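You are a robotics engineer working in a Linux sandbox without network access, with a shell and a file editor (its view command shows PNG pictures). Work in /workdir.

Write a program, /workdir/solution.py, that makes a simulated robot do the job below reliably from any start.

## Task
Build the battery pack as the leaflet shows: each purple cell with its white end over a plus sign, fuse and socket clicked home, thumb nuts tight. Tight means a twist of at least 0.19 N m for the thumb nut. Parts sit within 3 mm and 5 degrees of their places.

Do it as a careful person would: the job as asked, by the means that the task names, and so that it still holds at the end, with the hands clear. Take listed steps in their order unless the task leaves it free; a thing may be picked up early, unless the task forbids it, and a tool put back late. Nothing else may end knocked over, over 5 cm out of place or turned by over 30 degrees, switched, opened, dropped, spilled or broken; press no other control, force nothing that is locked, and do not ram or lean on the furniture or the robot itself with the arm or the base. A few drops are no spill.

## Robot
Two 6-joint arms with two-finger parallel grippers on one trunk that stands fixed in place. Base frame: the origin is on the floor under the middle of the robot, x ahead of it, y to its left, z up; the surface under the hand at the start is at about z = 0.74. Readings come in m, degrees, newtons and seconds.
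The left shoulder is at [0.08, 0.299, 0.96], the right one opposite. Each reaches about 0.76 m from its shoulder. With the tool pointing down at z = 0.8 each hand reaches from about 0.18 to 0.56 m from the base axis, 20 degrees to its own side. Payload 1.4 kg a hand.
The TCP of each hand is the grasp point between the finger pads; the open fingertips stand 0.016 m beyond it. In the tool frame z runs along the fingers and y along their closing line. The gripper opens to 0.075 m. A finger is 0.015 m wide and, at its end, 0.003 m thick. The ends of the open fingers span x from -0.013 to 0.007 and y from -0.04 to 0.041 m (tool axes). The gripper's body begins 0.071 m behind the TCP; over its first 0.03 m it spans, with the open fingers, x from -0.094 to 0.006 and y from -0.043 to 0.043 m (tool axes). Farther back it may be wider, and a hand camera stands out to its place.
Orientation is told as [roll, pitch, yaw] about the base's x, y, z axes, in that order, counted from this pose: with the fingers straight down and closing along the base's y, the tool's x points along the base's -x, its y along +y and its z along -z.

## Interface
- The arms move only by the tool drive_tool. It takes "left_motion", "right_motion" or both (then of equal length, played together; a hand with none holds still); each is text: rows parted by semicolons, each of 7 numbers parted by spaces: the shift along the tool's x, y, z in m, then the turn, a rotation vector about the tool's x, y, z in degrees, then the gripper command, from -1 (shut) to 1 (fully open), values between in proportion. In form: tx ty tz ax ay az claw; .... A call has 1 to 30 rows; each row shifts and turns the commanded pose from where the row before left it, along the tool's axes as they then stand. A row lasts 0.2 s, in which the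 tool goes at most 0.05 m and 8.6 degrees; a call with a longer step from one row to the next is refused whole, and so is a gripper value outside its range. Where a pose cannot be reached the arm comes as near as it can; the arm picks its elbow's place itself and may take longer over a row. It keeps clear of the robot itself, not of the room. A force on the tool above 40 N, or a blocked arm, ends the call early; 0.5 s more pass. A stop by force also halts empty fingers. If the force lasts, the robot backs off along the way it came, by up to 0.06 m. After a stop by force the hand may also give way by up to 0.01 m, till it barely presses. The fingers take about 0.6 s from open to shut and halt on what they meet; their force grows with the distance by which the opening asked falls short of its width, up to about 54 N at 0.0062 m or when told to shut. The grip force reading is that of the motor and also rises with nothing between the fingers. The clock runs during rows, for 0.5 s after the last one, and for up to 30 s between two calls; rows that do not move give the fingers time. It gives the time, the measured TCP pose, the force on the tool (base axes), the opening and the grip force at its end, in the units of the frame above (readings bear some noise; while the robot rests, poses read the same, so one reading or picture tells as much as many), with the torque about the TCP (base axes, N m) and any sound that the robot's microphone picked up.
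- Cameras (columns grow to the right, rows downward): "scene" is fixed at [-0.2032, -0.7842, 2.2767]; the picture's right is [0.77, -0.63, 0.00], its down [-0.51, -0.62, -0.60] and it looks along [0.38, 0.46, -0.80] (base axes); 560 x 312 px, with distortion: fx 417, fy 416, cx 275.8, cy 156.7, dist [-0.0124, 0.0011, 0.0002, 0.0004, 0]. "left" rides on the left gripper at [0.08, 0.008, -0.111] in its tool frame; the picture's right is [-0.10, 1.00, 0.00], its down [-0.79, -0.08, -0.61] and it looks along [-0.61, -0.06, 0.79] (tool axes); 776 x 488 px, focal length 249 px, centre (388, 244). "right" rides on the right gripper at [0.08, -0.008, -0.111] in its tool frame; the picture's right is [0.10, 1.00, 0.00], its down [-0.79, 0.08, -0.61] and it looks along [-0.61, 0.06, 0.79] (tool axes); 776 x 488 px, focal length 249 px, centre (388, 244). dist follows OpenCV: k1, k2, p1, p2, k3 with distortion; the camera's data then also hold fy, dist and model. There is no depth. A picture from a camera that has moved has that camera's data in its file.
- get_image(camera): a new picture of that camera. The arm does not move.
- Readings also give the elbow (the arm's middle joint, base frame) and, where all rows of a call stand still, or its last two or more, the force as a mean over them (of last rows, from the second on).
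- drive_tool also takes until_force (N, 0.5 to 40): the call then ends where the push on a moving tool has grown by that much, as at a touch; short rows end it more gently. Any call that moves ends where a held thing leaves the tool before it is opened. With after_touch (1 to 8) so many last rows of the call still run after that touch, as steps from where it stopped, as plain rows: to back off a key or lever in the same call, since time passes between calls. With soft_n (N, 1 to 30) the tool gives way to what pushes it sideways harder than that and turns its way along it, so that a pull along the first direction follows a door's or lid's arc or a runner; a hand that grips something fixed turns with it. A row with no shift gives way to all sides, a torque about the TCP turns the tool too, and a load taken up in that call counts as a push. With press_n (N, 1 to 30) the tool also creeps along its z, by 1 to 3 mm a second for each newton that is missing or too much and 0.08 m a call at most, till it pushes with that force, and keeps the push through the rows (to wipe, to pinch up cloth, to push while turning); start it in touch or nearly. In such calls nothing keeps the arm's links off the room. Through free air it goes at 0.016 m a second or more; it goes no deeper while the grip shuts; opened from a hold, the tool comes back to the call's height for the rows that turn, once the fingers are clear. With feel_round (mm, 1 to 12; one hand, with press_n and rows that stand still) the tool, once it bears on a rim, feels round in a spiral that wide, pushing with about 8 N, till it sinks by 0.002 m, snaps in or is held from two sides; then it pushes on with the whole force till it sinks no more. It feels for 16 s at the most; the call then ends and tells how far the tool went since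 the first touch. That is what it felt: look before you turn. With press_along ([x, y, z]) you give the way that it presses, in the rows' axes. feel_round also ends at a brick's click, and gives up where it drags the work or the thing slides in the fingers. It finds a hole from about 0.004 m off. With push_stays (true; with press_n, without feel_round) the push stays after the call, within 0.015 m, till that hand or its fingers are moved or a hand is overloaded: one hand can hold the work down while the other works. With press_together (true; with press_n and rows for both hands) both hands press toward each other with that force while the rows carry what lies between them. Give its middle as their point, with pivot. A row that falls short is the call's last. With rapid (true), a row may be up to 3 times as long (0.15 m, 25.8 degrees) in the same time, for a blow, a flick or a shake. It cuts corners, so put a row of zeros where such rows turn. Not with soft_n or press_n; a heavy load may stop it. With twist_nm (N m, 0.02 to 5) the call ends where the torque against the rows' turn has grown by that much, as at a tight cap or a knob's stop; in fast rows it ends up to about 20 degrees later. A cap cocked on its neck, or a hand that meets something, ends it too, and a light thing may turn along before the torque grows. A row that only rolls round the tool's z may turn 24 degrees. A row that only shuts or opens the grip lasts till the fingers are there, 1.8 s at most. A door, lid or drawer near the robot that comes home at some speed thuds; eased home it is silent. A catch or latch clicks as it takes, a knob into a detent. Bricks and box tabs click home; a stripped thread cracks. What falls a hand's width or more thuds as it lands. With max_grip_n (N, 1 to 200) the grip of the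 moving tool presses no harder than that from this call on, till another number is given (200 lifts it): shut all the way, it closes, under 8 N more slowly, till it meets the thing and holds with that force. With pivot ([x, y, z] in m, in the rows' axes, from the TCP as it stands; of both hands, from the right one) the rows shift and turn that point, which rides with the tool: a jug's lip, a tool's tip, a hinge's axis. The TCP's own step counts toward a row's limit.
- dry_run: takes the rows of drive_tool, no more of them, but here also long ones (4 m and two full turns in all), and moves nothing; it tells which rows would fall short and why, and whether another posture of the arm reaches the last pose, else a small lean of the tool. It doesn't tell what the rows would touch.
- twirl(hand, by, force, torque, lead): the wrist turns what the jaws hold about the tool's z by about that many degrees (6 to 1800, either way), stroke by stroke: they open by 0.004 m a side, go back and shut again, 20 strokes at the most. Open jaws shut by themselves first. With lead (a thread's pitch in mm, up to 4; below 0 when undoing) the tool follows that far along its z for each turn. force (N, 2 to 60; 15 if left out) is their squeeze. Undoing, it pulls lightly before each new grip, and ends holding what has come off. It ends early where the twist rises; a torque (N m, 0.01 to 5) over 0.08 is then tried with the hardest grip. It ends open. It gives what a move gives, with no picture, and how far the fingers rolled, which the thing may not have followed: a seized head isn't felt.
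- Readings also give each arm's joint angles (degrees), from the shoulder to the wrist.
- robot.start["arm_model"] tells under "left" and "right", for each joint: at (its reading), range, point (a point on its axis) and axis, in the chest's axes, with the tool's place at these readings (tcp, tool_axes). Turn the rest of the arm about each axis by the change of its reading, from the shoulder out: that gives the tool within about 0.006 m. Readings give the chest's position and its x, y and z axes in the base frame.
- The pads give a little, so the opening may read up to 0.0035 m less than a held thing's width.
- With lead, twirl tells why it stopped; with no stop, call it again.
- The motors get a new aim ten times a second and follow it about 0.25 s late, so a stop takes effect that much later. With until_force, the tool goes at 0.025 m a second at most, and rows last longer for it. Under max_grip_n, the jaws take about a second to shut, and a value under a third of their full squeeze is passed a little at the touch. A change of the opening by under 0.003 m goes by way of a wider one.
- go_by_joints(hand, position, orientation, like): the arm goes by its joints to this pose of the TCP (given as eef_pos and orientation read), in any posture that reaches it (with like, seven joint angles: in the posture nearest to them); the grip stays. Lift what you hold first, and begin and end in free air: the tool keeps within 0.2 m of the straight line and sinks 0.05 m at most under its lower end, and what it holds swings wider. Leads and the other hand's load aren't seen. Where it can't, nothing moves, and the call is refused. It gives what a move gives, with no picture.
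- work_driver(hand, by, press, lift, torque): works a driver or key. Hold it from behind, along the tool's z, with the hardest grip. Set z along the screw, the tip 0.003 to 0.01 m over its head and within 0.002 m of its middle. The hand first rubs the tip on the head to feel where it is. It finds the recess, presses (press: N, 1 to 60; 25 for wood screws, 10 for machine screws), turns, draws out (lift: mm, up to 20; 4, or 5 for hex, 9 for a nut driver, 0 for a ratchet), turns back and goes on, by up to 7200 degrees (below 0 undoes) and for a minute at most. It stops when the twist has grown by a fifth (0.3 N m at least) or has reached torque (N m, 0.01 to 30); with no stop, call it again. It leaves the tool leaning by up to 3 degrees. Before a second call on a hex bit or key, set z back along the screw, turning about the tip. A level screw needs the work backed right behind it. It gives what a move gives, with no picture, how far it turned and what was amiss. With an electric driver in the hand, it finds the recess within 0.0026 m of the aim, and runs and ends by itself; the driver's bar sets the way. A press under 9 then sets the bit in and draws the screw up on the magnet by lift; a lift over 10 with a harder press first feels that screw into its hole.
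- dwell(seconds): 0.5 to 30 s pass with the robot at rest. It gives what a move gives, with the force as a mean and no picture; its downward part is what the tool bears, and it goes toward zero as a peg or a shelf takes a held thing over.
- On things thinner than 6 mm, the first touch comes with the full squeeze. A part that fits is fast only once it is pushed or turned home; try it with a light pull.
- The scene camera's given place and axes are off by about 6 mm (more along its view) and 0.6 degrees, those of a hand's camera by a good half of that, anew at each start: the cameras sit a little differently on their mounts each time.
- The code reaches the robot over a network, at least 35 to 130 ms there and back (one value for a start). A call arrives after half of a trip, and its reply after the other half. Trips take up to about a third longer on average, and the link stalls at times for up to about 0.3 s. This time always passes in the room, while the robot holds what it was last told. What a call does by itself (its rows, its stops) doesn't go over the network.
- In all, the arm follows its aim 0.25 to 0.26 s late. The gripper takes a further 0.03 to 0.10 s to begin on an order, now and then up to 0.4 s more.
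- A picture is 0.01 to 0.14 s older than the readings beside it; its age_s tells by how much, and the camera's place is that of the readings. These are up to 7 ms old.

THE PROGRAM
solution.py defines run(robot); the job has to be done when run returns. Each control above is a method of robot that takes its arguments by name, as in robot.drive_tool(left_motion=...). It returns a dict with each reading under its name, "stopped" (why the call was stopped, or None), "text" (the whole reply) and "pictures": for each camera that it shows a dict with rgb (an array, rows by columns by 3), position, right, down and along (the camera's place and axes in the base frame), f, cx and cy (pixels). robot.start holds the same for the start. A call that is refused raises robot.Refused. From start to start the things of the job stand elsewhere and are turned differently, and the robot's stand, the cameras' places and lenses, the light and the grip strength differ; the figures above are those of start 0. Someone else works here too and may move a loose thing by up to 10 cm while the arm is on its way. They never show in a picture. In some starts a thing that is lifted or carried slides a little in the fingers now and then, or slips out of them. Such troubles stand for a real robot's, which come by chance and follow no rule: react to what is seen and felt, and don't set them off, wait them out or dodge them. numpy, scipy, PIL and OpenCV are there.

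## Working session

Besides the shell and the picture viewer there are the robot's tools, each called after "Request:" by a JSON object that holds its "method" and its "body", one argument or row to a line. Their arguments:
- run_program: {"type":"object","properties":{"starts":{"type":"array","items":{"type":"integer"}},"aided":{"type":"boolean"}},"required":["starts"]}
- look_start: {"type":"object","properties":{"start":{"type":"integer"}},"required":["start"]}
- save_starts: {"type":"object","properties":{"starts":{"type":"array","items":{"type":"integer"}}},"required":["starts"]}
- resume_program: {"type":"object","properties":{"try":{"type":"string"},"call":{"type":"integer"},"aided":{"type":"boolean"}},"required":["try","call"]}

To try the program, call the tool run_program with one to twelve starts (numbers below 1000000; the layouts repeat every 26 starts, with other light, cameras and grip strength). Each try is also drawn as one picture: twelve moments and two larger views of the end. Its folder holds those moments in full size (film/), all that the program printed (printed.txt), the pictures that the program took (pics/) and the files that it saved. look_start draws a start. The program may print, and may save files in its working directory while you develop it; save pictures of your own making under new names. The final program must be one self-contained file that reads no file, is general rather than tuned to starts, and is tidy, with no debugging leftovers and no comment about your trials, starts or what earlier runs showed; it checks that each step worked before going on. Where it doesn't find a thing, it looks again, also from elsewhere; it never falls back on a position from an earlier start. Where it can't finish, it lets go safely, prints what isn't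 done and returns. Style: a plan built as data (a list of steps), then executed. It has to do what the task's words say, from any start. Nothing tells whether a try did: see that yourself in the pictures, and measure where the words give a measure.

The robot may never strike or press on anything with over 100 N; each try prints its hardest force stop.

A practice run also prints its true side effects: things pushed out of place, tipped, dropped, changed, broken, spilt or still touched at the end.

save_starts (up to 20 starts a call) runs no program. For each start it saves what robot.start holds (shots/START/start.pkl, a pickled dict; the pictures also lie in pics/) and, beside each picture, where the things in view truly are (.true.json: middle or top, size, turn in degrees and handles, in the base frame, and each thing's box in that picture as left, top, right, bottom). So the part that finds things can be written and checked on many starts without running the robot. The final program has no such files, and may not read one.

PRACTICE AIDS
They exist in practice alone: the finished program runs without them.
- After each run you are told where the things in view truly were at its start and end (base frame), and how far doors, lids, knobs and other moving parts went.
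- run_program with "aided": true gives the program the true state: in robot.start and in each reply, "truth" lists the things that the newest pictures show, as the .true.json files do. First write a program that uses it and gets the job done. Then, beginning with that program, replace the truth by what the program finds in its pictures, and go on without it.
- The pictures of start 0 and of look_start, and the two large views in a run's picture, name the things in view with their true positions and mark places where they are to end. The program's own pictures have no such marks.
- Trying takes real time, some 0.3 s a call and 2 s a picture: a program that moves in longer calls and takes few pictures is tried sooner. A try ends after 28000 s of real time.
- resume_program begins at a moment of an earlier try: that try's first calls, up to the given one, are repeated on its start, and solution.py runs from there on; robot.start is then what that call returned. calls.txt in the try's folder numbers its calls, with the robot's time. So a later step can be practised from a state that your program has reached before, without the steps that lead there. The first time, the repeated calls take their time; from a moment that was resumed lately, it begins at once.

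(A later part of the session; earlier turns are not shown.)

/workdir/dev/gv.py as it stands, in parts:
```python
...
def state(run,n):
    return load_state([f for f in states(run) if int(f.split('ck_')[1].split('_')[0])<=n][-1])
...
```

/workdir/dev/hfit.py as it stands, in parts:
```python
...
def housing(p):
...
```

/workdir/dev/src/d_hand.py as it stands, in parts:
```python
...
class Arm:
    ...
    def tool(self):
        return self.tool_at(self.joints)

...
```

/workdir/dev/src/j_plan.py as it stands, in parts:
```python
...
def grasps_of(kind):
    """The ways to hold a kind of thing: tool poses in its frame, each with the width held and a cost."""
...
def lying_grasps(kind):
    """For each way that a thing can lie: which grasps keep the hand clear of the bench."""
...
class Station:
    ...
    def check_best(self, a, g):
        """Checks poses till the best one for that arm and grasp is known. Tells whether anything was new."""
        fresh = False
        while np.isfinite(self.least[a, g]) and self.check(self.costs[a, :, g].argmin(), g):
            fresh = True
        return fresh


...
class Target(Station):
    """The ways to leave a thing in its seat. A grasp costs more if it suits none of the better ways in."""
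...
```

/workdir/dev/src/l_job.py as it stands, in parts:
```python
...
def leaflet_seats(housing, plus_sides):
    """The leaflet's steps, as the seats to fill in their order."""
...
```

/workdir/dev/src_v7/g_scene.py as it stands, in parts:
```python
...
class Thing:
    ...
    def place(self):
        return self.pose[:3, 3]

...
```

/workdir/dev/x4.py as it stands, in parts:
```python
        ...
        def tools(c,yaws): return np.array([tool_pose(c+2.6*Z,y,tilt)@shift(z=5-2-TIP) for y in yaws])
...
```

View /workdir/v/a.png

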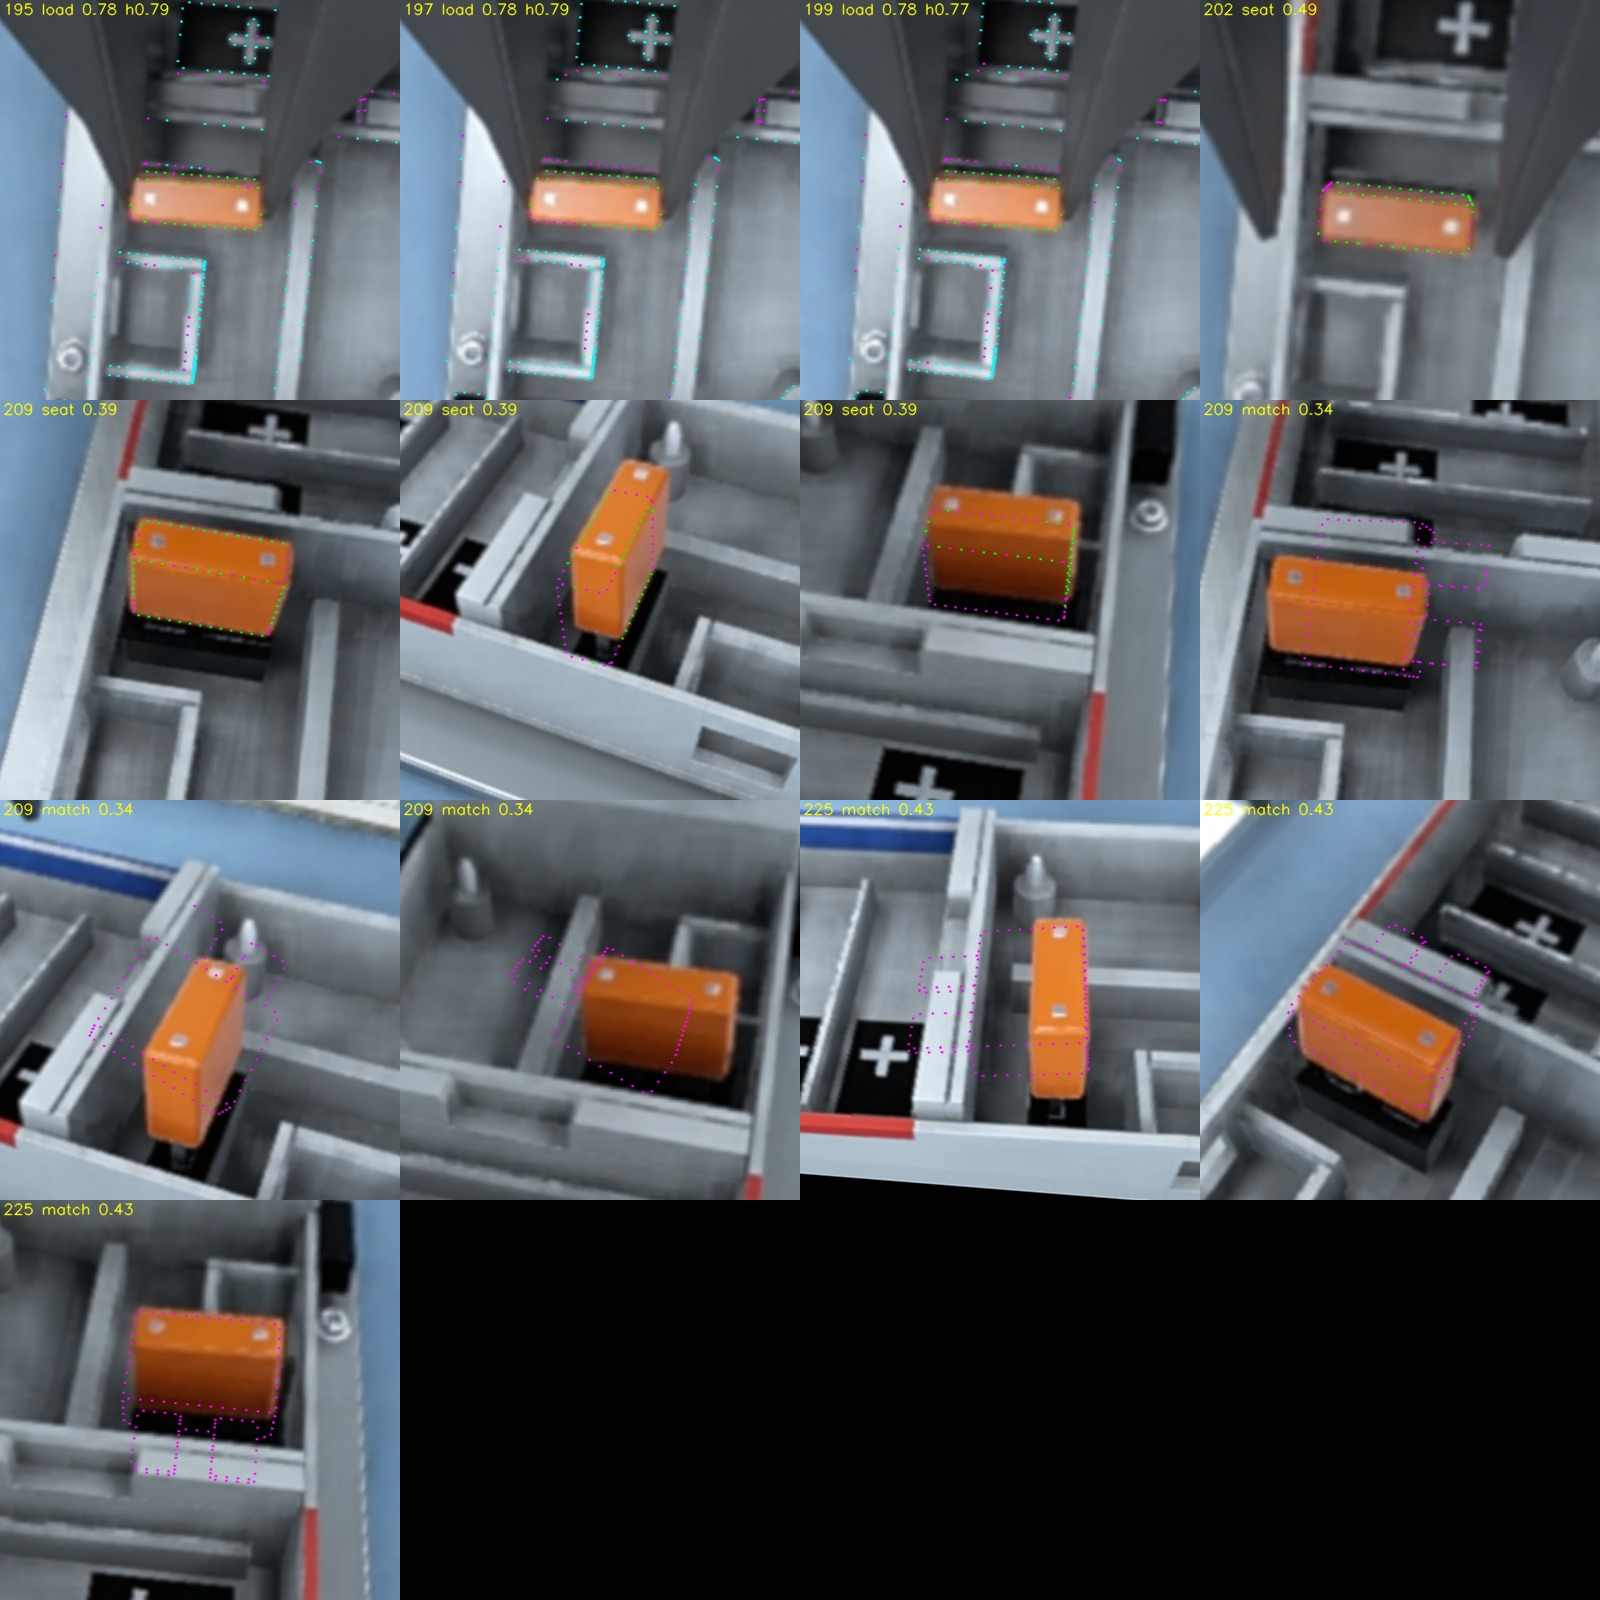

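```bash
cd /workdir/dev; for r in ../runs/03[0-8]_start*; do awk -v r=$(basename $r) '/===== /{on=($3=="fuse")} on&&/move fuse/{m=$0; sub(/.*w /,"w ",m); sub(/skew.*/,"",m)} on&&/line-up/{rel=$0; sub(/.*release/,"",rel); n++} on&&/TROUBLE/{t++} on&&/truth/{tr=$0} END{if(n) print r, m, "|", rel, "lineups", n, "troubles", t+0}' $r/log.txt; done; cat src/h_find.py
```

```text
030_start3 w 0.00 cost 2.67 joints [ 17.  60.  50.  73. -24.  14.] direct |  [-0.5 -0.  -0.   0.  -3.   0. ] 16.40 lineups 4 troubles 1
030_start5 w 0 cost 0.45 joints [  6.  47.  91.  65. -19.  41.] direct |  [ 0. -0.  2.  0. -0. -0.] 34.20 lineups 3 troubles 0
030_start6 w 0.00 cost 1.33 joints [-41.  66.  32.  78.   3.  49.] direct |  [ 0. -0.  4.  0. -0. -0.] 34.20 lineups 3 troubles 1
030_start7 w 0 cost 0.62 joints [-44.  33. 127.  22. -35.  81.] direct |  [ 0.  0.  2.  0. -0.  0.] 34.20 lineups 2 troubles 0
030_start8 w 0 cost 0.62 joints [-50.  45.  99.  51. -32.  63.] direct |  [ 0.  0.  4.  0. -0. -0.] 34.20 lineups 2 troubles 0
030_start9 w 0 cost 2.02 joints [-30.  37. 117.  26. -36.  82.] direct |  [ 0. -0.  4. -0. -0.  0.] 34.20 lineups 1 troubles 1
031_start0 w 0 cost 4.21 joints [  3.  63.  61.  65. -33.  84.] direct |  [ 0. -0.  2.  0. -0.  0.] 34.20 lineups 2 troubles 1
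031_start1 w 12 cost 3.26 joints [ 46.  50.  89.  58.  31. -59.] direct |  [ 0.  0.  0. -0.  0. -0.] 34.20 lineups 4 troubles 0
031_start10 w -12 cost 4.95 joints [ 38.  52.  80.  56.  29. -73.] direct |  [ 0.  0.  0.  0. -0.  0.] 34.20 lineups 3 troubles 1
031_start2 w 0 cost 2.66 joints [ 19.  78.  27.  83.  35. -71.] direct |  [ 0.  0.  6. -0. -0.  0.] 34.20 lineups 2 troubles 0
033_start13 w 0 cost 8.22 joints [ -26.   26.  128.   36.  -51. -103.] direct |  [ 0.  0.  6. -0.  0.  0.] 28.80 lineups 16 troubles 5
033_start14 w 0 cost 1.91 joints [-42.  56.  76.  60. -35.  77.] direct |  [-0.5  0.   4.  -0.1 -3.   0. ] 34.20 lineups 3 troubles 2
033_start16 w 0 cost 0.62 joints [-21.  51.  86.  49. -32.  73.] direct |  [ 0. -0.  2.  0. -0. -0.] 34.20 lineups 2 troubles 0
033_start17 w 0.00 cost 0.12 joints [ 2. 55. 54. 53.  2. -0.] direct |  [0. 0. 0. 0. 0. 0.] 16.40 lineups 2 troubles 0
033_start18 w 0 cost 1.11 joints [-43.  36. 125.  26. -41.  79.] direct |  [ 0.  0.  4.  0. -0.  0.] 16.40 lineups 3 troubles 1
034_start20 w -12 cost 4.79 joints [-28.  78.  28.  83. -34.  74.] direct |  [ 0.  0.  0.  0.  0. -0.] 34.20 lineups 2 troubles 1
037_start13 w 0 cost 7.23 joints [ -12.   30.  120.   39.  -51. -101.] direct |  [ 0.  0.  6. -0.  0. -0.] 28.80 lineups 39 troubles 6
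037_start16 w 0 cost 1.88 joints [ 48.  35. 121.  31.  36. -76.] direct |  [ 0. -0.  4.  0. -0.  0.] 34.20 lineups 3 troubles 1
037_start17 w 0 cost 10.41 joints [ 22.  28. 141. -41.   5.   5.] direct |  [ 0.  0.  6.  0.  0. -0.] 34.20 lineups 44 troubles 6
037_start3 w 0 cost 1.12 joints [ 21.  42. 110.  40.  39. -69.] direct |  [ 0.  0.  0. -0. -0. -0.] 12.80 lineups 2 troubles 2
037_start5 w 0 cost 1.88 joints [-41.  44. 103.  55. -27.  53.] direct |  [ 0. -0.  4.  0. -0.  0.] 34.20 lineups 2 troubles 1
037_start7 w 0 cost 7.48 joints [ 18.  22. 143. -20.  41.  46.] direct |  [ 0.  0.  6. -0.  0.  0.] 34.20 lineups 46 troubles 6
038_start13 w 0 cost 0.40 joints [-18.  45.  77.  47.  24.  63.] direct |  [ 0.  0.  4.  0. -0. -0.] 34.20 lineups 4 troubles 1
038_start17 w 0 cost 6.88 joints [ 30.  28. 136. -29.  27.  27.] direct |  [ 0.  0.  6. -0.  0.  0.] 28.80 lineups 6 troubles 3
038_start7 w 0 cost 5.59 joints [ -64.   70.   37.   82.  -49. -108.] direct |  [ 0.  0.  6.  0.  0. -0.] 34.20 lineups 3 troubles 3
from g_scene import *  # dev

# ---------------------------------------------------------------- finding things


def quality(fit):
    return np.sqrt(fit.share * fit.agreement) * min(1.0, fit.count / 40)


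def best_views(views, place, count):
    """Views that show a place from near by, and from different sides."""
    views = [view for view in views if view.tints_at(place) != UNSEEN]
    ways = np.array([view.camera[:3, 3] - place for view in views]).reshape(-1, 3)
    cost = np.log(np.linalg.norm(ways, axis=1)) + 1.5 * np.maximum(0.75 - unit(ways)[:, 2], 0)
    chosen = []
    while len(chosen) < min(count, len(views)):
        chosen.append(cost.argmin())
        cost += 0.5 * np.exp(-np.sum((unit(ways) - unit(ways[chosen[-1]])) ** 2, 1) / 0.2)
        cost[chosen[-1]] = np.inf
    return [views[i] for i in chosen]


def tipped_by(kind, at, rest):
    """The turn, as a rotation vector, that would bring the thing to lie in that way."""
    ups = (at @ kind.twins)[:, :3, :3] @ rest[2, :3]
    up = ups[ups[:, 2].argmax()]
    return unit(np.cross(up, Z) + 1e-9 * X) * np.arccos(np.clip(up[2], -1, 1))


def lies_level(thing, within=0.05):
    return min(np.linalg.norm(tipped_by(thing.kind, thing.pose, rest)) for rest in thing.kind.all_rests) < within


def squared_up(kind, at):
    """The pose with a round thing's free turn taken out, and made level if it nearly is."""
    if kind.spin is not None:
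        options = at @ turn(kind.spin, np.arange(0, 360, 0.5))
        at = options[(20 * options[:, 2, 2] + options[:, 0, 0] + 20 * options[:, 2, 0] * (kind is NUT)).argmax()]
    tip = min((tipped_by(kind, at, rest) for rest in kind.all_rests), key=np.linalg.norm)
    return nudged(at, np.r_[0, 0, 0, tip]) if np.linalg.norm(tip) * kind.size.max() < 2.2 else at


def locate(scene, thing, views, mm=8.0, degrees=8.0, doubt=True, rise=4.0, lean=None):
    """The best fit of a thing near its pose. In doubt, it may also be tipped, or turned so that it looks alike.

    The fit's score also asks that the thing rests on something, and favours its usual way of lying.
    A nut's outline is much the same either way up, so its score also asks for the bore in the right place."""
    kind = thing.kind
    others = scene.behind(thing, thing.place, 40 + kind.size.max() / 2)
    lean = lean or (degrees if kind.holds else 0.3)
    prior = stiffness(np.array([mm, mm, rise if kind.holds else 1.5]), np.array([lean, lean, degrees]))

    def attempt(at):
        fit = Fit(views, kind.shape, at, prior, others, (4.5, 3, 1.5), 160 if len(views) > 2 else 300, 1.6 * mm)
        skin = apply(fit.pose, kind.skin[:, :3])
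        gap = min([skin[:, 2].min()] + [other.distance(skin).min() for other in scene.things if other is not thing])
        fit.score = quality(fit) / (1 + (max(gap - 3, -2.5 - gap, 0) / 7) ** 2)
        fit.score *= 1 if np.linalg.norm(tipped_by(kind, fit.pose, kind.rests[0])) < 1 else 0.9
        fit.score *= 0.75 if scene.is_tall(fit.pose[:3, 3]) and kind.tint in (BLACK, DARK) else 1
        return fit

    def merit(fit):
        marks = [view.marking(kind.shape, at, others) for view, at in zip(views, fit.own)] if kind.holds else 0
        return fit.score + 7 * np.mean(marks)

    def likeliest(fit):
        return max([fit] + [attempt(fit.pose @ other) for other in kind.likenesses[1:]], key=merit)

    best = attempt(thing.pose)
    if doubt and best.score < 0.6 and kind.size.max() > 100 and not lies_level(thing):
        rolled = thing.pose @ turn(Y, np.array([-36, -16, 16, 36] + [144, 180, 216] * (kind in PLATES)))
        best = max([best, *map(attempt, rolled)], key=lambda fit: fit.score)
    if doubt and best.score > 0.15:
        if best.score < 0.7 and kind in (SOCKET, FUSE):
            turned = [shift(*thing.place) @ turn(Z, yaw) @ shift(*-thing.place) @ thing.pose for yaw in range(30, 180, 30)]
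            best = max([best, *map(attempt, turned)], key=lambda fit: fit.score)
        if best.score < 0.7 and kind.holds and kind.size.max() > 100:
            best = max([best, *(attempt(best.pose @ shift(y=along)) for along in (-18, 18))], key=lambda fit: fit.score)
        best = likeliest(best)
        if 0.3 < best.score < (0.72 if kind is NUT else 0.6) and kind.size.max() < 100:
            tipped = max((attempt(nudged(best.pose, np.r_[0, 0, 2, 0.3 * axis])) for axis in (X, -X, Y, -Y)), key=merit)
            best = likeliest(tipped) if merit(tipped) > merit(best) else best
        if kind is NUT:
            best.score = merit(best)
    best.pose = squared_up(kind, best.pose)
    return best


def clash(thing, others):
    """Whether one of the others, of the same colour, is where the thing would be."""
    kind = thing.kind
    core = apply(thing.pose, np.outer((0, -0.3, 0.3), kind.size * (kind.size == kind.size.max())) + 2 * Z)
    core[:, 2] = np.maximum(core[:, 2], 3)
    return any(other.kind.tint == kind.tint and bool(other.kind.holds) == bool(kind.holds)
               and other.distance(core).min() < 0.5 for other in others)


def guesses(scene, overhead, kind, count):
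    """Things of a kind that lie level on the bench, as the overhead maps suggest them; the likeliest first."""
    small, rated = kind.size.max() < 100, []
    for k, rest in enumerate(kind.rests):
        for match, at in overhead.search(kind.pattern(rest), np.arange(0, 360, 8 if small else 3), count + (15 if small else 80), 16):
            if match > 0.3 and scene.on_bench(at[:3, 3]):
                mistakable = kind.tint in (BLACK, DARK) and any(
                    thing.kind in (MAT, TRAY, CASE) and thing.distance(at[None, :3, 3] + 3 * Z)[0] < 6 for thing in scene.things)
                rated.append((match - 0.25 * (k > 0) - 0.3 * mistakable - 0.3 * scene.is_tall(at[:3, 3]),
                              shift(z=scene.ground(at[:3, 3])) @ at @ rest))
    return [Thing(kind, at) for _, at in sorted(rated, key=lambda entry: -entry[0])]


class Leftovers:
    """What a view shows beyond the known things: for each paint, how much each spot of the picture speaks for it.

    Wide fields of one tint say little, as they are larger than any part. There is a lenient and a strict vote."""

    STEP = 3

    def __init__(self, view, things):
        tints, square = view.tints[1::self.STEP, 1::self.STEP], np.ones((3, 3), np.uint8)
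        pixels = self.STEP * np.indices(tints.shape)[::-1].reshape(2, -1).T + 1
        depth, _, paint, _ = view.trace([(thing.kind.shape, thing.pose) for thing in things], view.rays(pixels))
        expected = cv2.dilate(LIKELY_TINTS[paint].reshape(*tints.shape, -1).astype(np.uint8), square)
        new = np.where(np.take_along_axis(expected, tints[..., None], 2)[..., 0], 0.15, 1.0) * LIKELY_TINTS[:, tints]
        new *= 1 - np.array([cv2.blur(layer, (27, 27)) for layer in new]) ** 2
        strict = np.where(LIKELY_TINTS[:, tints], new, np.where(PAINT_TINTS[:, tints], -0.2, -0.6)) * (tints != UNSEEN)
        lenient = 0.4 * strict + 0.6 * np.array([cv2.dilate(layer, square) for layer in strict])
        votes = np.array([np.maximum(lenient, 0.2 * lenient), strict], np.float32)
        self.view, self.votes = view, np.pad(votes, ((0, 0), (0, 0), (1, 1), (1, 1)))
        self.depth = np.pad(depth.reshape(tints.shape), 1)

    def vote(self, local, paints, strict):
        """The votes for points of these paints, given in the camera's frame. Hidden ones get none."""
        cells = (self.view.pixels(local) + 0.5) / self.STEP + 1
        column, row = np.moveaxis(cells.clip(0, np.array(self.depth.shape[::-1]) - 1).astype(int), -1, 0)
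        return self.votes[int(strict), paints, row, column] * (local[..., 2] < self.depth[row, column] + 6)

    def rate(self, kind, poses, strict):
        """How much of what is left over a thing would account for, in each of the poses."""
        middles, normals, paints = kind.patches
        seen = (inv(self.view.camera) @ poses).astype(np.float32)
        eyes = -(seen[:, None, :3, 3] @ seen[:, :3, :3])
        weights = np.maximum((unit(eyes - middles) * normals).sum(2), 0) * np.where(USUAL_TINTS[paints] == GREY, 0.3, 1)
        return (weights * self.vote(middles @ seen[:, :3, :3].transpose(0, 2, 1) + seen[:, None, :3, 3], paints, strict)).mean(1)


def best_apart(scores, places, count, each):
    """The numbers of the best scores, with at most `each` from one square of the bench."""
    order, taken = [], collections.Counter()
    for i in np.argsort(-scores):
        square = tuple(places[i, :2] // 50)
        taken[square] += 1
        order += [i] * (taken[square] <= each)
        if len(order) == count:
            break
    return order


def hunt(scene, views, kind, low, high):
    """Things of a kind in an area, however they lie, that would account for what the views show beyond the known things.

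    Poses drawn at random where the thing's colour is left over are bettered by ever smaller jolts, and by half turns.
    They score best where many views agree, and where they rest on something."""
    def support(places):
        return (((places[:, None] > lows - 10) & (places[:, None] < highs + 10))[..., :2].all(2) * highs[:, 2]).max(1)

    def rated(poses, strict):
        lowest = (poses[:, 2, :3] @ corners[:3]).min(1) + poses[:, 2, 3]
        afloat = np.maximum(-2 - lowest, lowest - support(poses[:, :3, 3]) - 4).clip(0)
        rates = np.array([sight.rate(kind, poses, strict) for sight in sights])
        return (rates / np.sqrt(np.abs(rates) + 0.02)).sum(0) - afloat / 50

    def jolted(poses, mm, degrees):
        angles = np.radians(degrees) * np.minimum(1, 60 / (kind.size.sum() - kind.size))
        flips = np.pi * np.eye(25, 3)[random.integers(25, size=len(poses))]
        turns = Rotation.from_rotvec(random.normal(0, angles, flips.shape)) * Rotation.from_rotvec(flips)
        poses = poses.copy()
        poses[:, :3, :3] = poses[:, :3, :3] @ turns.as_matrix()
        poses[:, :3, 3] += random.normal(0, mm, flips.shape)
        return poses

    random, sights = np.random.default_rng(len(views)), [Leftovers(view, scene.things) for view in views]
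    corners = np.c_[grid(*kind.shape.bounds.T), np.ones(8)].T
    lows, highs = np.array([thing.bounds() for thing in scene.things], np.float32).transpose(1, 0, 2)
    spots = np.mgrid[low[0]:high[0]:5, low[1]:high[1]:5, 3:70:5].reshape(3, -1).T.astype(np.float32)
    spots = spots[scene.on_bench(spots) & ~scene.is_tall(spots)]
    spots = spots[spots[:, 2] < support(spots) + 28]
    if not (len(spots) and views):
        return
    votes = sum(sight.vote(apply(inv(sight.view.camera), spots), paint_numbers(kind.shape)[0], False) for sight in sights)
    poses = turn(Z, random.uniform(0, 360, 9000)) @ random.choice(kind.all_rests, 9000)
    poses[:, :3, 3] = spots[random.choice(best_apart(votes, spots, 300, 25), len(poses))]
    poses = jolted(poses, 3, 20)
    poses = poses[best_apart(rated(poses, False), poses[:, :3, 3], 48, 12)]
    for size in np.geomspace(1, 0.08, 36):
        tries = np.r_[poses, jolted(np.tile(poses, (40, 1, 1)), 8 * size, 25 * size)]
        scores = rated(tries, size < 0.35).reshape(-1, len(poses))
        poses = tries.reshape(*scores.shape, 4, 4)[scores.argmax(0), np.arange(len(poses))]
        poses = poses[best_apart(scores.max(0), poses[:, :3, 3], max(int(0.97 * len(poses)), 20), 8)]
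    note("   hunt", np.sort(scores.max(0))[::-1][:5].round(2).tolist())  # dev
    while len(poses):
        yield Thing(kind, poses[0])
        ends = poses[:, None] @ kind.twins @ corners
        poses = poses[np.abs(ends - poses[0] @ corners).max((2, 3)).min(1) > 10 + 10 * (kind.spin is not None)]


def plain_score(kind):
    """The score from which a thing is plainly there."""
    return 0.7 if kind.size.max() < 100 else 0.55


def rate(scene, views, things, count, most):
    """Fits at most so many guessed things to the views, till `count` of them are plainly there. Gives the fitted ones."""
    scored, plain = [], []
    for thing in things:
        best = best_views(views, thing.place, 5)
        if best and not clash(thing, scene.things + plain):
            fit = locate(scene, thing, best)
            thing.pose, thing.score = fit.pose, fit.score
            scored.append(thing)
            note("  ", thing.kind.name, fit.share, fit.agreement, fit.score, fit.count, fit.pose[:3, 3].round())  # dev
            if fit.score > plain_score(thing.kind) and not clash(thing, plain):
                plain.append(thing)
            if len(plain) == count or len(scored) == most:
                break
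    return scored


def find(scene, overhead, wanted):
    """Adds to the scene what it lacks and the overhead maps show; `wanted` tells how many there are of each kind."""
    def lacking(kind):
        return wanted[kind] - sum(thing.kind is kind for thing in scene.things)

    scored = [thing for kind in filter(lacking, wanted) for thing in rate(
        scene, overhead.views, guesses(scene, overhead, kind, wanted[kind]), lacking(kind), 2 * lacking(kind) + 5)]
    for thing in sorted(scored, key=lambda thing: -thing.score):
        if thing.score > 0.38 and lacking(thing.kind) and not clash(thing, scene.things):
            thing.sure = thing.score > 0.75 and thing.kind not in (FUSE, SOCKET, BOARD)
            scene.things.append(thing)
```

```bash
cd /workdir/dev; cat n3.py; cat main.py; for s in $(seq 0 25); do ls -t ../runs/*_start$s/ck_* 2>/dev/null | awk -F/ '{print $3}' | uniq | tr '\n' ' '; echo; done
```

```text
from gv import *
import time
print('RES',{k.name:len(grasps_of(k).costs) for k in (BLUE_PLATE,CELL,BAR,FUSE,SOCKET,BOARD,LID,NUT)})
w=state('037_start17',900);sc=w.scene;seats=leaflet_seats(w.housing.pose,w.plus)
sc.things=[t for t in sc.things if t.kind is not BOARD]
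for place,r in [((526,-167),1),((400,-200),2),((300,-350),3)]:
  t=Thing(BOARD,shift(*place)@turn(Z,33)@BOARD.all_rests[r]);sc.things.append(t)
  for k in range(4):
    t0=time.time()
    try: m=plan_move(sc,w.arms,[t],seats[13])
    except Trouble as e: print('RES',e);break
    print('RES',place,k,'tilt',np.degrees(np.arccos(np.clip(t.pose[2,2],-1,1))).round(),t.place.round(),m.arm.side,m.width,'hand tilt',np.degrees(np.arccos(-(t.pose@m.turned@m.grasp)[2,2])).round(),None if m.spare is None else np.degrees(np.arccos(-(m.spare@m.grasp)[2,2])).round(),'%.0fs'%(time.time()-t0))
    if m.spare is None: break
    t.pose=squared_up(BOARD,m.spare)
    if 1<np.degrees(np.arccos(np.clip(t.pose[2,2],-1,1)))<60: t.pose=shift(*t.place[:2])@BOARD.all_rests[0]
  sc.things.remove(t)
"""dev runner: the job with checkpoints, truth in the log, and resuming"""
from s2 import *
from l_job import *
def truth(R,kind,near):
    key={'lid':'lid','bar':'bar','blue plate':'plate','red plate':'plate'}.get(kind.name,kind.name)
    T=[(np.array(t['centre'])*1e3-[0,0,740],t.get('yaw'),t.get('tilt')) for t in (R.truth or []) if key in t['name']]
    return min(T,key=lambda t:np.linalg.norm(t[0]-near),default=None)
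def start(robot):
    n=0;path=None
    if robot.start['clock']>1:
        R=json.load(open('/workdir/dev/resume.json'));path=min(list(R)[::-1],key=lambda f:round(abs(R[f]-robot.start["clock"]),1));n=int(path.split('ck_')[1].split('_')[0])
    robot=Recorder(robot,n);install(robot)
    mf=open('meas.pkl','wb')
    def meas(w,seat,fit,view):
        L=w.load;H=inv(w.housing.pose);E=inv(L.arm.error);now=E@L.pose;t=truth(robot,seat.kind,now[:3,3])
        pickle.dump(dict(n=robot.n,name=seat.name,side=L.arm.side,now=H@now,fit=H@E@fit.pose,taken=H@E@L.arm.tool@inv(L.taken),tool=H@E@L.arm.tool,truth=t,score=fit.score,H=w.housing.pose,err=L.arm.error),mf);mf.flush()
    a_geom.HOOKS['meas']=meas
    if not path: w=Assembler(robot);w.plus=w.survey();w.views=None;log('plus',w.plus);return w
    w=load_state(path,robot);w.__class__=Assembler
    for k,v in dict(farthest=w.scene.corner[0]+300,placed={},shaken=False,current=None,searches=0,heard=0,plus=PLUS_SIDES).items(): w.__dict__.setdefault(k,v)
    for t in w.scene.things: t.__dict__.setdefault('failures',0);t.__dict__.setdefault('tried',[]);t.__dict__.setdefault('sure',t.score>.75 and t.kind not in(FUSE,SOCKET,BOARD))
    for a in w.arms:
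        a.robot=robot;a.read(robot.start)
        if 'goal' not in a.__dict__: a.goal,a.drag,a.lag=a.aim,np.zeros(6),np.zeros(6)
    return w
def dropper(w,steps,seed):
    """practice only: lets the load fall once in each of these steps, somewhere on its first long carry"""
    rnd=np.random.default_rng(seed);plain=Arm.send;todo=set(steps)
    def send(arm,aims,**o):
        if not(w.load and w.step in todo and len(aims)>9 and not o): return plain(arm,aims,**o)
        todo.discard(w.step);k=int(rnd.uniform(.25,1)*(len(aims)-2));keep=arm.opening
        claw=lambda v:np.clip(2*v/FULL_GAP-1,-1,1)
        if not plain(arm,aims[:k]): return False
        arm.opening=min(w.load.width+14,75);plain(arm,aims[k:k+2]);arm.opening=0;plain(arm,[arm.aim]*3)
        arm.goal,arm.aim,arm.drag,arm.astray,arm.stopped=arm.joints,arm.aim,np.zeros(6),True,'PRACTICE DROP'
        log('DROPPED',w.load.thing.kind.name,'at',w.load.pose[:3,3].round(),'housing',w.housing.place.round());return False
    Arm.send=send
def run(robot,skip=(),last=99,tries=4,near=True,drops=(),seed=0,pre=None,bias=0,loose=False):
    import l_job;l_job.TRIES=tries;stuck=0
    w=start(robot);R=w.arms[0].robot;w.step=getattr(w,'step',0)
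    if drops: dropper(w,drops,seed+int(robot.start['clock']*10+1e4*robot.start['left_eef_pos'][0]))
    try:
        plan=leaflet_seats(w.housing.pose,w.plus)
        w.step=getattr(w,'step',0)
        if bias:
            rnd=np.random.default_rng(int(1e4*robot.start['left_eef_pos'][0]))
            for s in plan:
                if s.push:
                    a=rnd.uniform(0,7);b=bias*np.array([np.cos(a),np.sin(a),0]) if s.kind is not FUSE else np.array([0,rnd.choice([-2,2]),0])
                    s.pose=shift(*b)@s.pose;s.place=s.pose[:3,3];log('BIAS',s.name,b)
        if loose:
            for s in plan: s.thread=0
        if pre=='lid':
            lid=[t for t in w.placed if t.kind is LID][0];w.bed_lid(plan[14],lid);log('truth',truth(R,LID,lid.place))
        if w.step==0 and near and not getattr(w,'neared',0):
            checkpoint(w,'near')
            for t in list(w.shut_in(plan)): log('BRING NEAR',t.kind.name);w.bring_near(t)
            w.neared=1
        while w.step<min(len(plan),last):
            seat=plan[w.step]
            if w.step not in skip:
                checkpoint(w,seat.name)
                try:
                    if seat.kind in (BAR,LID): w.look_over(INSIDES)
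                    w.fill(seat)
                except Stuck as e:
                    log('STUCK',e);print('STUCK',e);stuck+=1
                    if stuck>2 or w.step<2: break
                log('truth',truth(R,seat.kind,seat.place),'seat',seat.place)
            w.step+=1
        w.park();print('done')
    except Exception: log(traceback.format_exc());print(traceback.format_exc()[-300:])
    checkpoint(w,'end');import resource;log('mem',resource.getrusage(0).ru_maxrss//1000)
031_start0 017_start0 016_start0 
031_start1 018_start1 016_start1 
031_start2 
038_start3 037_start3 030_start3 029_start3 016_start3 
031_start4 017_start4 
037_start5 030_start5 029_start5 
030_start6 
038_start7 037_start7 030_start7 029_start7 028_start7 027_start7 026_start7 025_start7 024_start7 023_start7 018_start7 017_start7 
030_start8 029_start8 
030_start9 029_start9 
031_start10 

031_start12 
038_start13 037_start13 033_start13 
038_start14 033_start14 
034_start15 
037_start16 033_start16 
038_start17 037_start17 033_start17 
033_start18 
036_start19 034_start19 
035_start20 034_start20 
036_start21 
036_start22 
036_start23 
036_start24 
038_start25 036_start25 
```

```bash
cd /workdir/dev; cat gv.py | head -40; cat > f1.py <<'E'
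from gv import *
import time
def seated(w,upto):
    sc=w.scene;seats=leaflet_seats(w.housing.pose,w.plus);used=[]
    for s in seats[:upto]:
        t=[t for t in sc.things if t.kind is s.kind and t not in used][0];t.pose=s.pose;used.append(t)
    return seats
if __name__=='__main__':
  for run in sys.argv[1:]:
    w=state(run,100);sc=w.scene;seats=seated(w,11);seat=seats[11];G=grasps_of(FUSE)
    f=[t for t in sc.things if t.kind is FUSE]
    T=Target(sc,w.arms,G,seat,f)
    print('RES',run,w.housing.place.round())
    # grasps usable from lying flat
    ly=lying_grasps(FUSE)[0]|False
    ly2=np.zeros_like(ly)
    for a in (0,1):
        rows=[]
        for g in np.flatnonzero(np.isfinite(T.least[a])&(G.widths>20)):
            z=G.tools[g][:3,2];tilt=np.degrees(np.arccos(-z[2]))
            if tilt<24: continue
            T.check_best(a,g)
            if not np.isfinite(T.least[a,g]): continue
            p=T.costs[a,:,g].argmin();tool=T.poses[p]@G.tools[g]
            rows.append((round(float(T.least[a,g]+G.costs[g]),1),int(round(tilt)),'wedge '+('down' if tool[2,0]>0 else 'up'),'from',(-tool[:2,2]).round(1).tolist(),'drop',round(T.poses[p][2,3]-seat.place[2]),'tipz',round((G.tools[g]@[0,0,TIP,1])[2],1),G.widths[g],T.checked[p,g],bool(ly[g])))
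        seen=set()
        for r in sorted(rows):
            k=(r[1],r[2])
            if k in seen: continue
            seen.add(k);print('RES  ',w.arms[a].side,*r)
E
python f1.py 038_start7 038_start17 038_start14 2>&1 | grep -v "^ " | grep -E "RES|Error|Trace|line"
```

```text
"""views of a run, offline"""
from wrap import *
from l_job import *
import rec,functools
LOG=functools.lru_cache(8)(rec.log)
def first_n(run):
    return int(open(folder(run)+'/log.txt').readline().split()[0]) if 'resume' in open(folder(run)+'/calls.txt').read() else 0
def state(run,n):
    return load_state([f for f in states(run) if int(f.split('ck_')[1].split('_')[0])<=n][-1])
def getview(run,n,w,n0=0):
    L=LOG(run);name,kw,r=L[n-n0];r=rec.fill(run,r);arm=[a for a in w.arms if a.side==kw['camera']][0]
    k=n-n0
    while arm.side+'_finger_gap' not in L[k][2]: k-=1
    arm.read(L[k][2])
    class R:
        def get_image(s,camera): return r
    arm.robot=R();return arm,arm.look()
def truth_at(run,n,key,n0=0):
    L=LOG(run);k=n-n0
    while not any(key in t['name'] for t in L[k][2].get('truth') or []): k-=1
    return [(np.array(t['centre'])*1e3-[0,0,740],t.get('yaw'),t.get('tilt')) for t in L[k][2]['truth'] if key in t['name']]
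def meas(run):
    f=open(folder(run)+'/meas.pkl','rb');M=[]
    try:
        while 1: M.append(pickle.load(f))
    except EOFError: return M
def tile(view,centre,half,fits,label='',size=400):
    im,proj=crop(view,np.array(centre,float),half,size)
    for k,(e,at) in enumerate(fits):
        if len(e.points):
            for p,w,d in zip(proj(apply(at,e.points)),e.weight,e.misses(at)):
                if np.abs(p).max()<2000: cv2.circle(im,tuple((p*16).astype(int)),10,((0,255,0),(0,255,255))[k%2] if w>.3 and abs(d)<.7 else (255,0,255),-1,cv2.LINE_AA,4)
    cv2.putText(im,label,(3,14),0,.5,(255,255,0),1,cv2.LINE_AA);return im[...,::-1]
def sheet(ims,cols):
    ims=list(ims)
    while len(ims)%cols: ims.append(ims[0]*0)
    cv2.imwrite('/workdir/v/a.png',np.vstack([np.hstack(ims[i:i+cols]) for i in range(0,len(ims),cols)]))
RES 038_start7 [ 469. -131.    2.]
RES   left 5.4 40 wedge up from [-0.1, 0.6] drop 6 tipz 7.3 26.2 34.2 False
RES   left 5.7 45 wedge up from [-0.0, 0.7] drop 4 tipz 7.5 26.2 34.2 False
RES   left 19.0 50 wedge up from [-0.0, 0.8] drop 6 tipz 7.4 26.2 28.8 False
RES   right 1.6 25 wedge down from [0.0, -0.4] drop 4 tipz 6.4 26.2 34.2 False
RES   right 1.6 25 wedge up from [0.0, -0.4] drop 4 tipz 6.4 26.2 34.2 False
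RES   right 1.9 30 wedge down from [0.0, -0.5] drop 4 tipz 6.7 26.2 34.2 False
RES   right 1.9 30 wedge up from [0.0, -0.5] drop 4 tipz 6.7 26.2 34.2 False
RES   right 2.6 35 wedge down from [0.0, -0.6] drop 6 tipz 7.0 26.2 34.2 False
RES   right 2.7 35 wedge up from [0.0, -0.6] drop 4 tipz 7.0 26.2 34.2 False
RES   right 3.9 40 wedge up from [0.0, -0.6] drop 4 tipz 7.3 26.2 34.2 False
RES   right 5.7 45 wedge up from [0.0, -0.7] drop 4 tipz 7.5 26.2 34.2 False
RES   right 8.2 50 wedge up from [0.0, -0.8] drop 4 tipz 7.4 26.2 34.2 False
RES   right 11.2 55 wedge up from [0.0, -0.8] drop 6 tipz 7.3 26.2 34.2 False
RES   right 14.6 40 wedge down from [0.0, -0.6] drop 6 tipz 8.6 26.2 28.8 False
RES   right 14.9 60 wedge up from [0.0, -0.9] drop 6 tipz 7.3 26.2 34.2 False
RES 038_start17 [522.  26.   2.]
RES   left 2.6 30 wedge up from [-0.1, 0.5] drop 6 tipz 6.7 26.2 34.2 False
RES   left 2.7 35 wedge up from [-0.0, 0.6] drop 4 tipz 7.0 26.2 34.2 False
RES   left 3.0 25 wedge up from [-0.1, 0.4] drop 6 tipz 6.4 26.2 34.2 False
RES   left 4.0 40 wedge up from [-0.0, 0.6] drop 4 tipz 7.3 26.2 34.2 False
RES   left 5.8 45 wedge up from [-0.0, 0.7] drop 4 tipz 7.5 26.2 34.2 False
RES   left 19.3 50 wedge up from [-0.0, 0.8] drop 6 tipz 7.4 26.2 28.8 False
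RES   right 1.6 25 wedge up from [0.0, -0.4] drop 4 tipz 6.4 26.2 34.2 False
RES   right 2.0 30 wedge up from [0.0, -0.5] drop 4 tipz 6.7 26.2 34.2 False
RES   right 2.7 35 wedge up from [0.0, -0.6] drop 4 tipz 7.0 26.2 34.2 False
RES   right 3.5 30 wedge down from [0.0, -0.5] drop 4 tipz 6.7 26.2 34.2 False
RES   right 3.6 25 wedge down from [0.0, -0.4] drop 4 tipz 6.4 26.2 34.2 False
RES   right 3.9 35 wedge down from [0.0, -0.6] drop 6 tipz 7.0 26.2 34.2 False
RES   right 4.0 40 wedge up from [0.0, -0.6] drop 4 tipz 7.3 26.2 34.2 False
RES   right 5.9 45 wedge up from [0.0, -0.7] drop 4 tipz 7.5 26.2 34.2 False
RES   right 10.8 50 wedge up from [-0.1, -0.8] drop 6 tipz 8.5 26.2 34.2 False
RES   right 15.7 40 wedge down from [0.0, -0.6] drop 6 tipz 8.6 26.2 28.8 False
RES 038_start14 [ 569. -147.    2.]
RES   right 1.6 25 wedge down from [-0.0, -0.4] drop 4 tipz 6.4 26.2 34.2 False
RES   right 1.6 25 wedge up from [-0.0, -0.4] drop 4 tipz 6.4 26.2 34.2 False
RES   right 1.9 30 wedge down from [-0.0, -0.5] drop 4 tipz 6.7 26.2 34.2 False
RES   right 1.9 30 wedge up from [-0.0, -0.5] drop 4 tipz 6.7 26.2 34.2 False
RES   right 2.6 35 wedge down from [-0.0, -0.6] drop 6 tipz 7.0 26.2 34.2 False
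RES   right 2.7 35 wedge up from [-0.0, -0.6] drop 4 tipz 7.0 26.2 34.2 False
RES   right 3.9 40 wedge up from [-0.0, -0.6] drop 4 tipz 7.3 26.2 34.2 False
RES   right 5.7 45 wedge up from [-0.0, -0.7] drop 4 tipz 7.5 26.2 34.2 False
RES   right 10.2 50 wedge up from [-0.1, -0.8] drop 6 tipz 7.4 26.2 34.2 False
RES   right 14.6 40 wedge down from [-0.0, -0.6] drop 6 tipz 8.6 26.2 28.8 False
RES   right 14.9 55 wedge up from [-0.0, -0.8] drop 4 tipz 8.3 26.2 34.2 False
```

```bash
cd /workdir/dev; for r in 030_start5 030_start6 030_start7 030_start8 030_start9 031_start0 031_start1 031_start10 031_start2 033_start13 033_start14 033_start16 034_start20; do echo "== $r $(grep -c '=====' ../runs/$r/log.txt)"; awk '/===== /{on=($3=="fuse")} on&&/move fuse|relay|plan first|TROUBLE|felt|DROPP/{print}' ../runs/$r/log.txt | sed 's/  */ /g; s/\. / /g' | cut -c1-140 | head -14; done
```

```text
== 030_start5 7
119 plan first 0.53 last 0.14 direct inf
119 relay 9.18 then right 0.68
119 move fuse [ 435 -271 10.] right w 30.00 open 44.00 skew 0 cost 0.41 joints [ 9 41 87 51 -0 -54.] [ 295 -185 4.]
133 plan first 0.49 last 0.14 direct 4.26
133 move fuse [ 295 -185 4.] right w 26.20 open 40.20 skew 0 cost 0.45 joints [ 6 47 91 65 -19 41.] direct
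157 felt 1 [-2.1 -3.7 5 ]
== 030_start6 7
187 plan first 0.09 last 0.15 direct 3.51
187 move fuse [ 496 -238 13.] right w 26.20 open 40.20 skew 0 cost 0.64 joints [ 28 48 91 35 36 -102.] direct
204 felt 0 [-2.2 7.8 4.5]
216 TROUBLE the fuse does not sit in its place
285 plan first 1.52 last 0.15 direct 2.63
285 move fuse [450 5 23.] left w 26.20 open 31.20 skew 0.00 cost 1.33 joints [-41 66 32 78 3 49.] direct
301 felt 1 [-2.6 1.7 7.1]
== 030_start7 7
118 plan first 1.14 last 0.14 direct 13.30
118 relay 9.13 then right 0.87
118 move fuse [ 460 -496 10.] right w 30.00 open 44.00 skew 0 cost 0.17 joints [-24 53 63 57 -3 -31.] [ 325 -355 4.]
132 plan first 0.49 last 0.14 direct 3.98
132 move fuse [ 325 -355 4.] right w 26.20 open 40.20 skew 0 cost 0.62 joints [-44 33 127 22 -35 81.] direct
152 felt 1 [ 2.3 -4.6 5.3]
== 030_start8 7
126 plan first 0.58 last 0.14 direct inf
126 relay 10.17 then right 0.88
126 move fuse [ 484 -490 10.] right w 26.20 open 40.20 skew 0 cost 0.00 joints [-29 59 51 69 -1 64.] [ 345 -425 4.]
142 plan first 0.49 last 0.14 direct 5.23
142 move fuse [ 345 -425 4.] right w 26.20 open 40.20 skew 0 cost 0.62 joints [-50 45 99 51 -32 63.] direct
160 felt 1 [ 0.6 -5.2 5.2]
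== 030_start9 7
143 plan first 0.97 last 0.14 direct inf
143 relay 8.97 then right 0.88
143 move fuse [ 517 -397 10.] right w 30.00 open 44.00 skew 0 cost 0.00 joints [ -4 55 59 62 -1 -85.] [ 390 -350 4.]
152 TROUBLE the fingers did not get hold of the fuse
158 plan first 1.06 last 0.14 direct inf
158 relay 9.09 then right 0.89
158 move fuse [ 512 -396 10.] right w 30.00 open 44.00 skew 0 cost 0.09 joints [ -2 56 59 62 4 -83.] [ 370 -320 4.]
174 plan first 0.67 last 0.14 direct 4.90
174 move fuse [ 370 -320 4.] right w 26.20 open 40.20 skew 0 cost 2.02 joints [-30 37 117 26 -36 82.] direct
188 felt 1 [ 0.1 -5.4 6.5]
== 031_start0 16
1114 plan first 2.65 last 0.55 direct inf
1114 relay 76.38 then left inf
1114 move fuse [ 672 -126 4.] right w 30.00 open 44.00 skew 0 cost 1.68 joints [16 72 35 35 -3 -1.] [ 485 -120 4.]
1123 TROUBLE the fingers did not get hold of the fuse
1129 plan first 3.35 last 0.55 direct inf
1129 relay 77.10 then left inf
1129 move fuse [ 669 -114 4.] right w 30.00 open 44.00 skew 0 cost 2.39 joints [16 72 35 35 -4 -2.] [ 485 -135 4.]
1143 plan first 0.62 last 0.55 direct 15.35
1143 move fuse [ 485 -135 4.] right w 26.20 open 40.20 skew 0 cost 4.21 joints [ 3 63 61 65 -33 84.] direct
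1162 felt 1 [-2.7 -2.6 3.1]
== 031_start1 20
714 plan first 1.10 last 0.37 direct inf
714 relay 73.21 then left inf
714 move fuse [ 569 -266 13.] right w 26.20 open 40.20 skew 0 cost 0.17 joints [ 4 66 37 70 7 49.] [ 445 -310 4.]
728 plan first 0.49 last 0.37 direct inf
728 relay 72.95 then left inf
728 move fuse [ 445 -310 4.] right w 26.20 open 40.20 skew 0 cost 0.41 joints [ 0 47 77 55 1 -1.] [ 365 -185 4.]
742 plan first 0.49 last 0.37 direct 14.42
742 move fuse [ 365 -185 4.] right w 26.20 open 40.20 skew 12 cost 3.26 joints [ 46 50 89 58 31 -59.] direct
761 felt 0 [ 1.3 1.5 11.3]
776 felt 1 [-2.4 -2.4 4 ]
== 031_start10 20
744 plan first 10.47 last 0.14 direct inf
744 relay 86.62 then left inf
744 move fuse [ 731 -436 4.] right w 26.20 open 40.20 skew -12 cost 9.43 joints [-7 82 20 29 14 12.] [ 425 -265 4.]
758 plan first 0.49 last 0.14 direct inf
758 relay 72.76 then left inf
758 move fuse [ 425 -265 4.] right w 26.20 open 40.20 skew 0 cost 0.41 joints [ 10 45 81 54 -0 -19.] [ 425 -215 4.]
772 plan first 0.49 last 0.14 direct inf
772 relay 72.75 then left inf
772 move fuse [ 425 -215 4.] right w 26.20 open 40.20 skew 0 cost 0.41 joints [ 18 46 79 55 -0 -22.] [ 430 -180 4.]
786 plan first 0.49 last 0.14 direct 26.07
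786 move fuse [ 430 -180 4.] right w 26.20 open 35.20 skew -24 cost 11.32 joints [ -1 49 86 51 -30 78.] direct
795 TROUBLE the fingers don't get round the fuse
802 plan first 0.66 last 0.14 direct 18.85
802 move fuse [ 437 -184 4.] right w 26.20 open 40.20 skew -12 cost 4.95 joints [ 38 52 80 56 29 -73.] direct
== 031_start2 16
545 plan first 1.16 last 0.55 direct 15.18
545 move fuse [ 558 -289 10.] right w 26.20 open 35.20 skew 0 cost 2.66 joints [ 19 78 27 83 35 -71.] direct
565 felt 1 [-1.9 -3.5 5.5]
== 033_start13 21
562 plan first 0.07 last 0.14 direct 0.14
562 move fuse [ 461 -534 24.] right w 8.40 open 22.40 skew 0 cost 0.00 joints [-25 65 36 79 1 -32.] direct
582 felt 0 [1.4 0 9.6]
598 felt 0 [ 1.6 0.7 11 ]
613 felt 0 [-1.5 0.1 8.5]
615 TROUBLE the fuse does not go in
630 plan first 0.62 last 0.14 direct 22.49
630 move fuse [ 310 -340 4.] right w 26.20 open 40.20 skew -12 cost 7.87 joints [ -34 28 124 39 -50 -104.] direct
644 TROUBLE the fuse can't be set down as it is held
651 plan first 0.63 last 0.14 direct 19.88
651 move fuse [ 300 -335 4.] right w 26.20 open 40.20 skew 0 cost 5.25 joints [-35 25 131 29 -51 -97.] direct
666 felt 0 [ 4.7 -3.2 19.4]
668 TROUBLE the fuse can't be set down as it is held
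676 plan first 1.13 last 0.14 direct 20.70
== 033_start14 21
583 plan first inf last 0.25 direct inf
583 TROUBLE the fuse can't be reached
589 plan first inf last 0.25 direct inf
598 TROUBLE the fuse can't be reached
606 plan first 8.54 last 0.25 direct inf
606 relay 34.51 then right 4.54 usable 16
606 move fuse [ 670 -524 4.] right w 30.00 open 44.00 skew 0 cost 4.57 joints [-14 79 24 40 20 23.] [ 470 -300 4.]
620 plan first 0.63 last 0.25 direct 19.99
620 relay 19.06 then right 1.06 usable 135
620 move fuse [ 470 -300 4.] right w 26.20 open 40.20 skew 0 cost 0.02 joints [-1 56 60 68 -1 22.] [ 425 -460 4.]
634 plan first 0.63 last 0.25 direct 15.04
634 move fuse [ 425 -460 4.] right w 26.20 open 40.20 skew 0 cost 1.91 joints [-42 56 76 60 -35 77.] direct
658 felt 1 [ 4 -3.7 4.5]
== 033_start16 21
838 plan first 2.23 last 0.37 direct inf
838 relay 25.77 then right 4.76 usable 57
838 move fuse [ 620 -321 10.] right w 26.20 open 31.20 skew 0 cost 1.45 joints [ -3 71 27 66 -13 -51.] [ 460 -295 4.]
854 plan first 0.49 last 0.37 direct 12.37
854 move fuse [ 460 -295 4.] right w 26.20 open 40.20 skew 0 cost 0.62 joints [-21 51 86 49 -32 73.] direct
876 felt 1 [-3 -2.6 3.9]
== 034_start20 18
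727 plan first 0.92 last 0.14 direct inf
727 relay 24.31 then right 4.56 usable 114
727 move fuse [ 590 -337 4.] right w 26.20 open 40.20 skew 0 cost 0.11 joints [-4 69 34 65 4 11.] [ 545 -440 4.]
738 DROPPED fuse at [ 548 -426 83.] housing [426 -29 2.]
738 TROUBLE the right arm was stopped on its way: PRACTICE DROP
757 plan first 0.62 last 0.14 direct 15.75
757 move fuse [ 555 -392 4.] right w 26.20 open 40.20 skew -12 cost 4.79 joints [-28 78 28 83 -34 74.] direct
782 felt 1 [ 0.7 -5.6 5.2]
```

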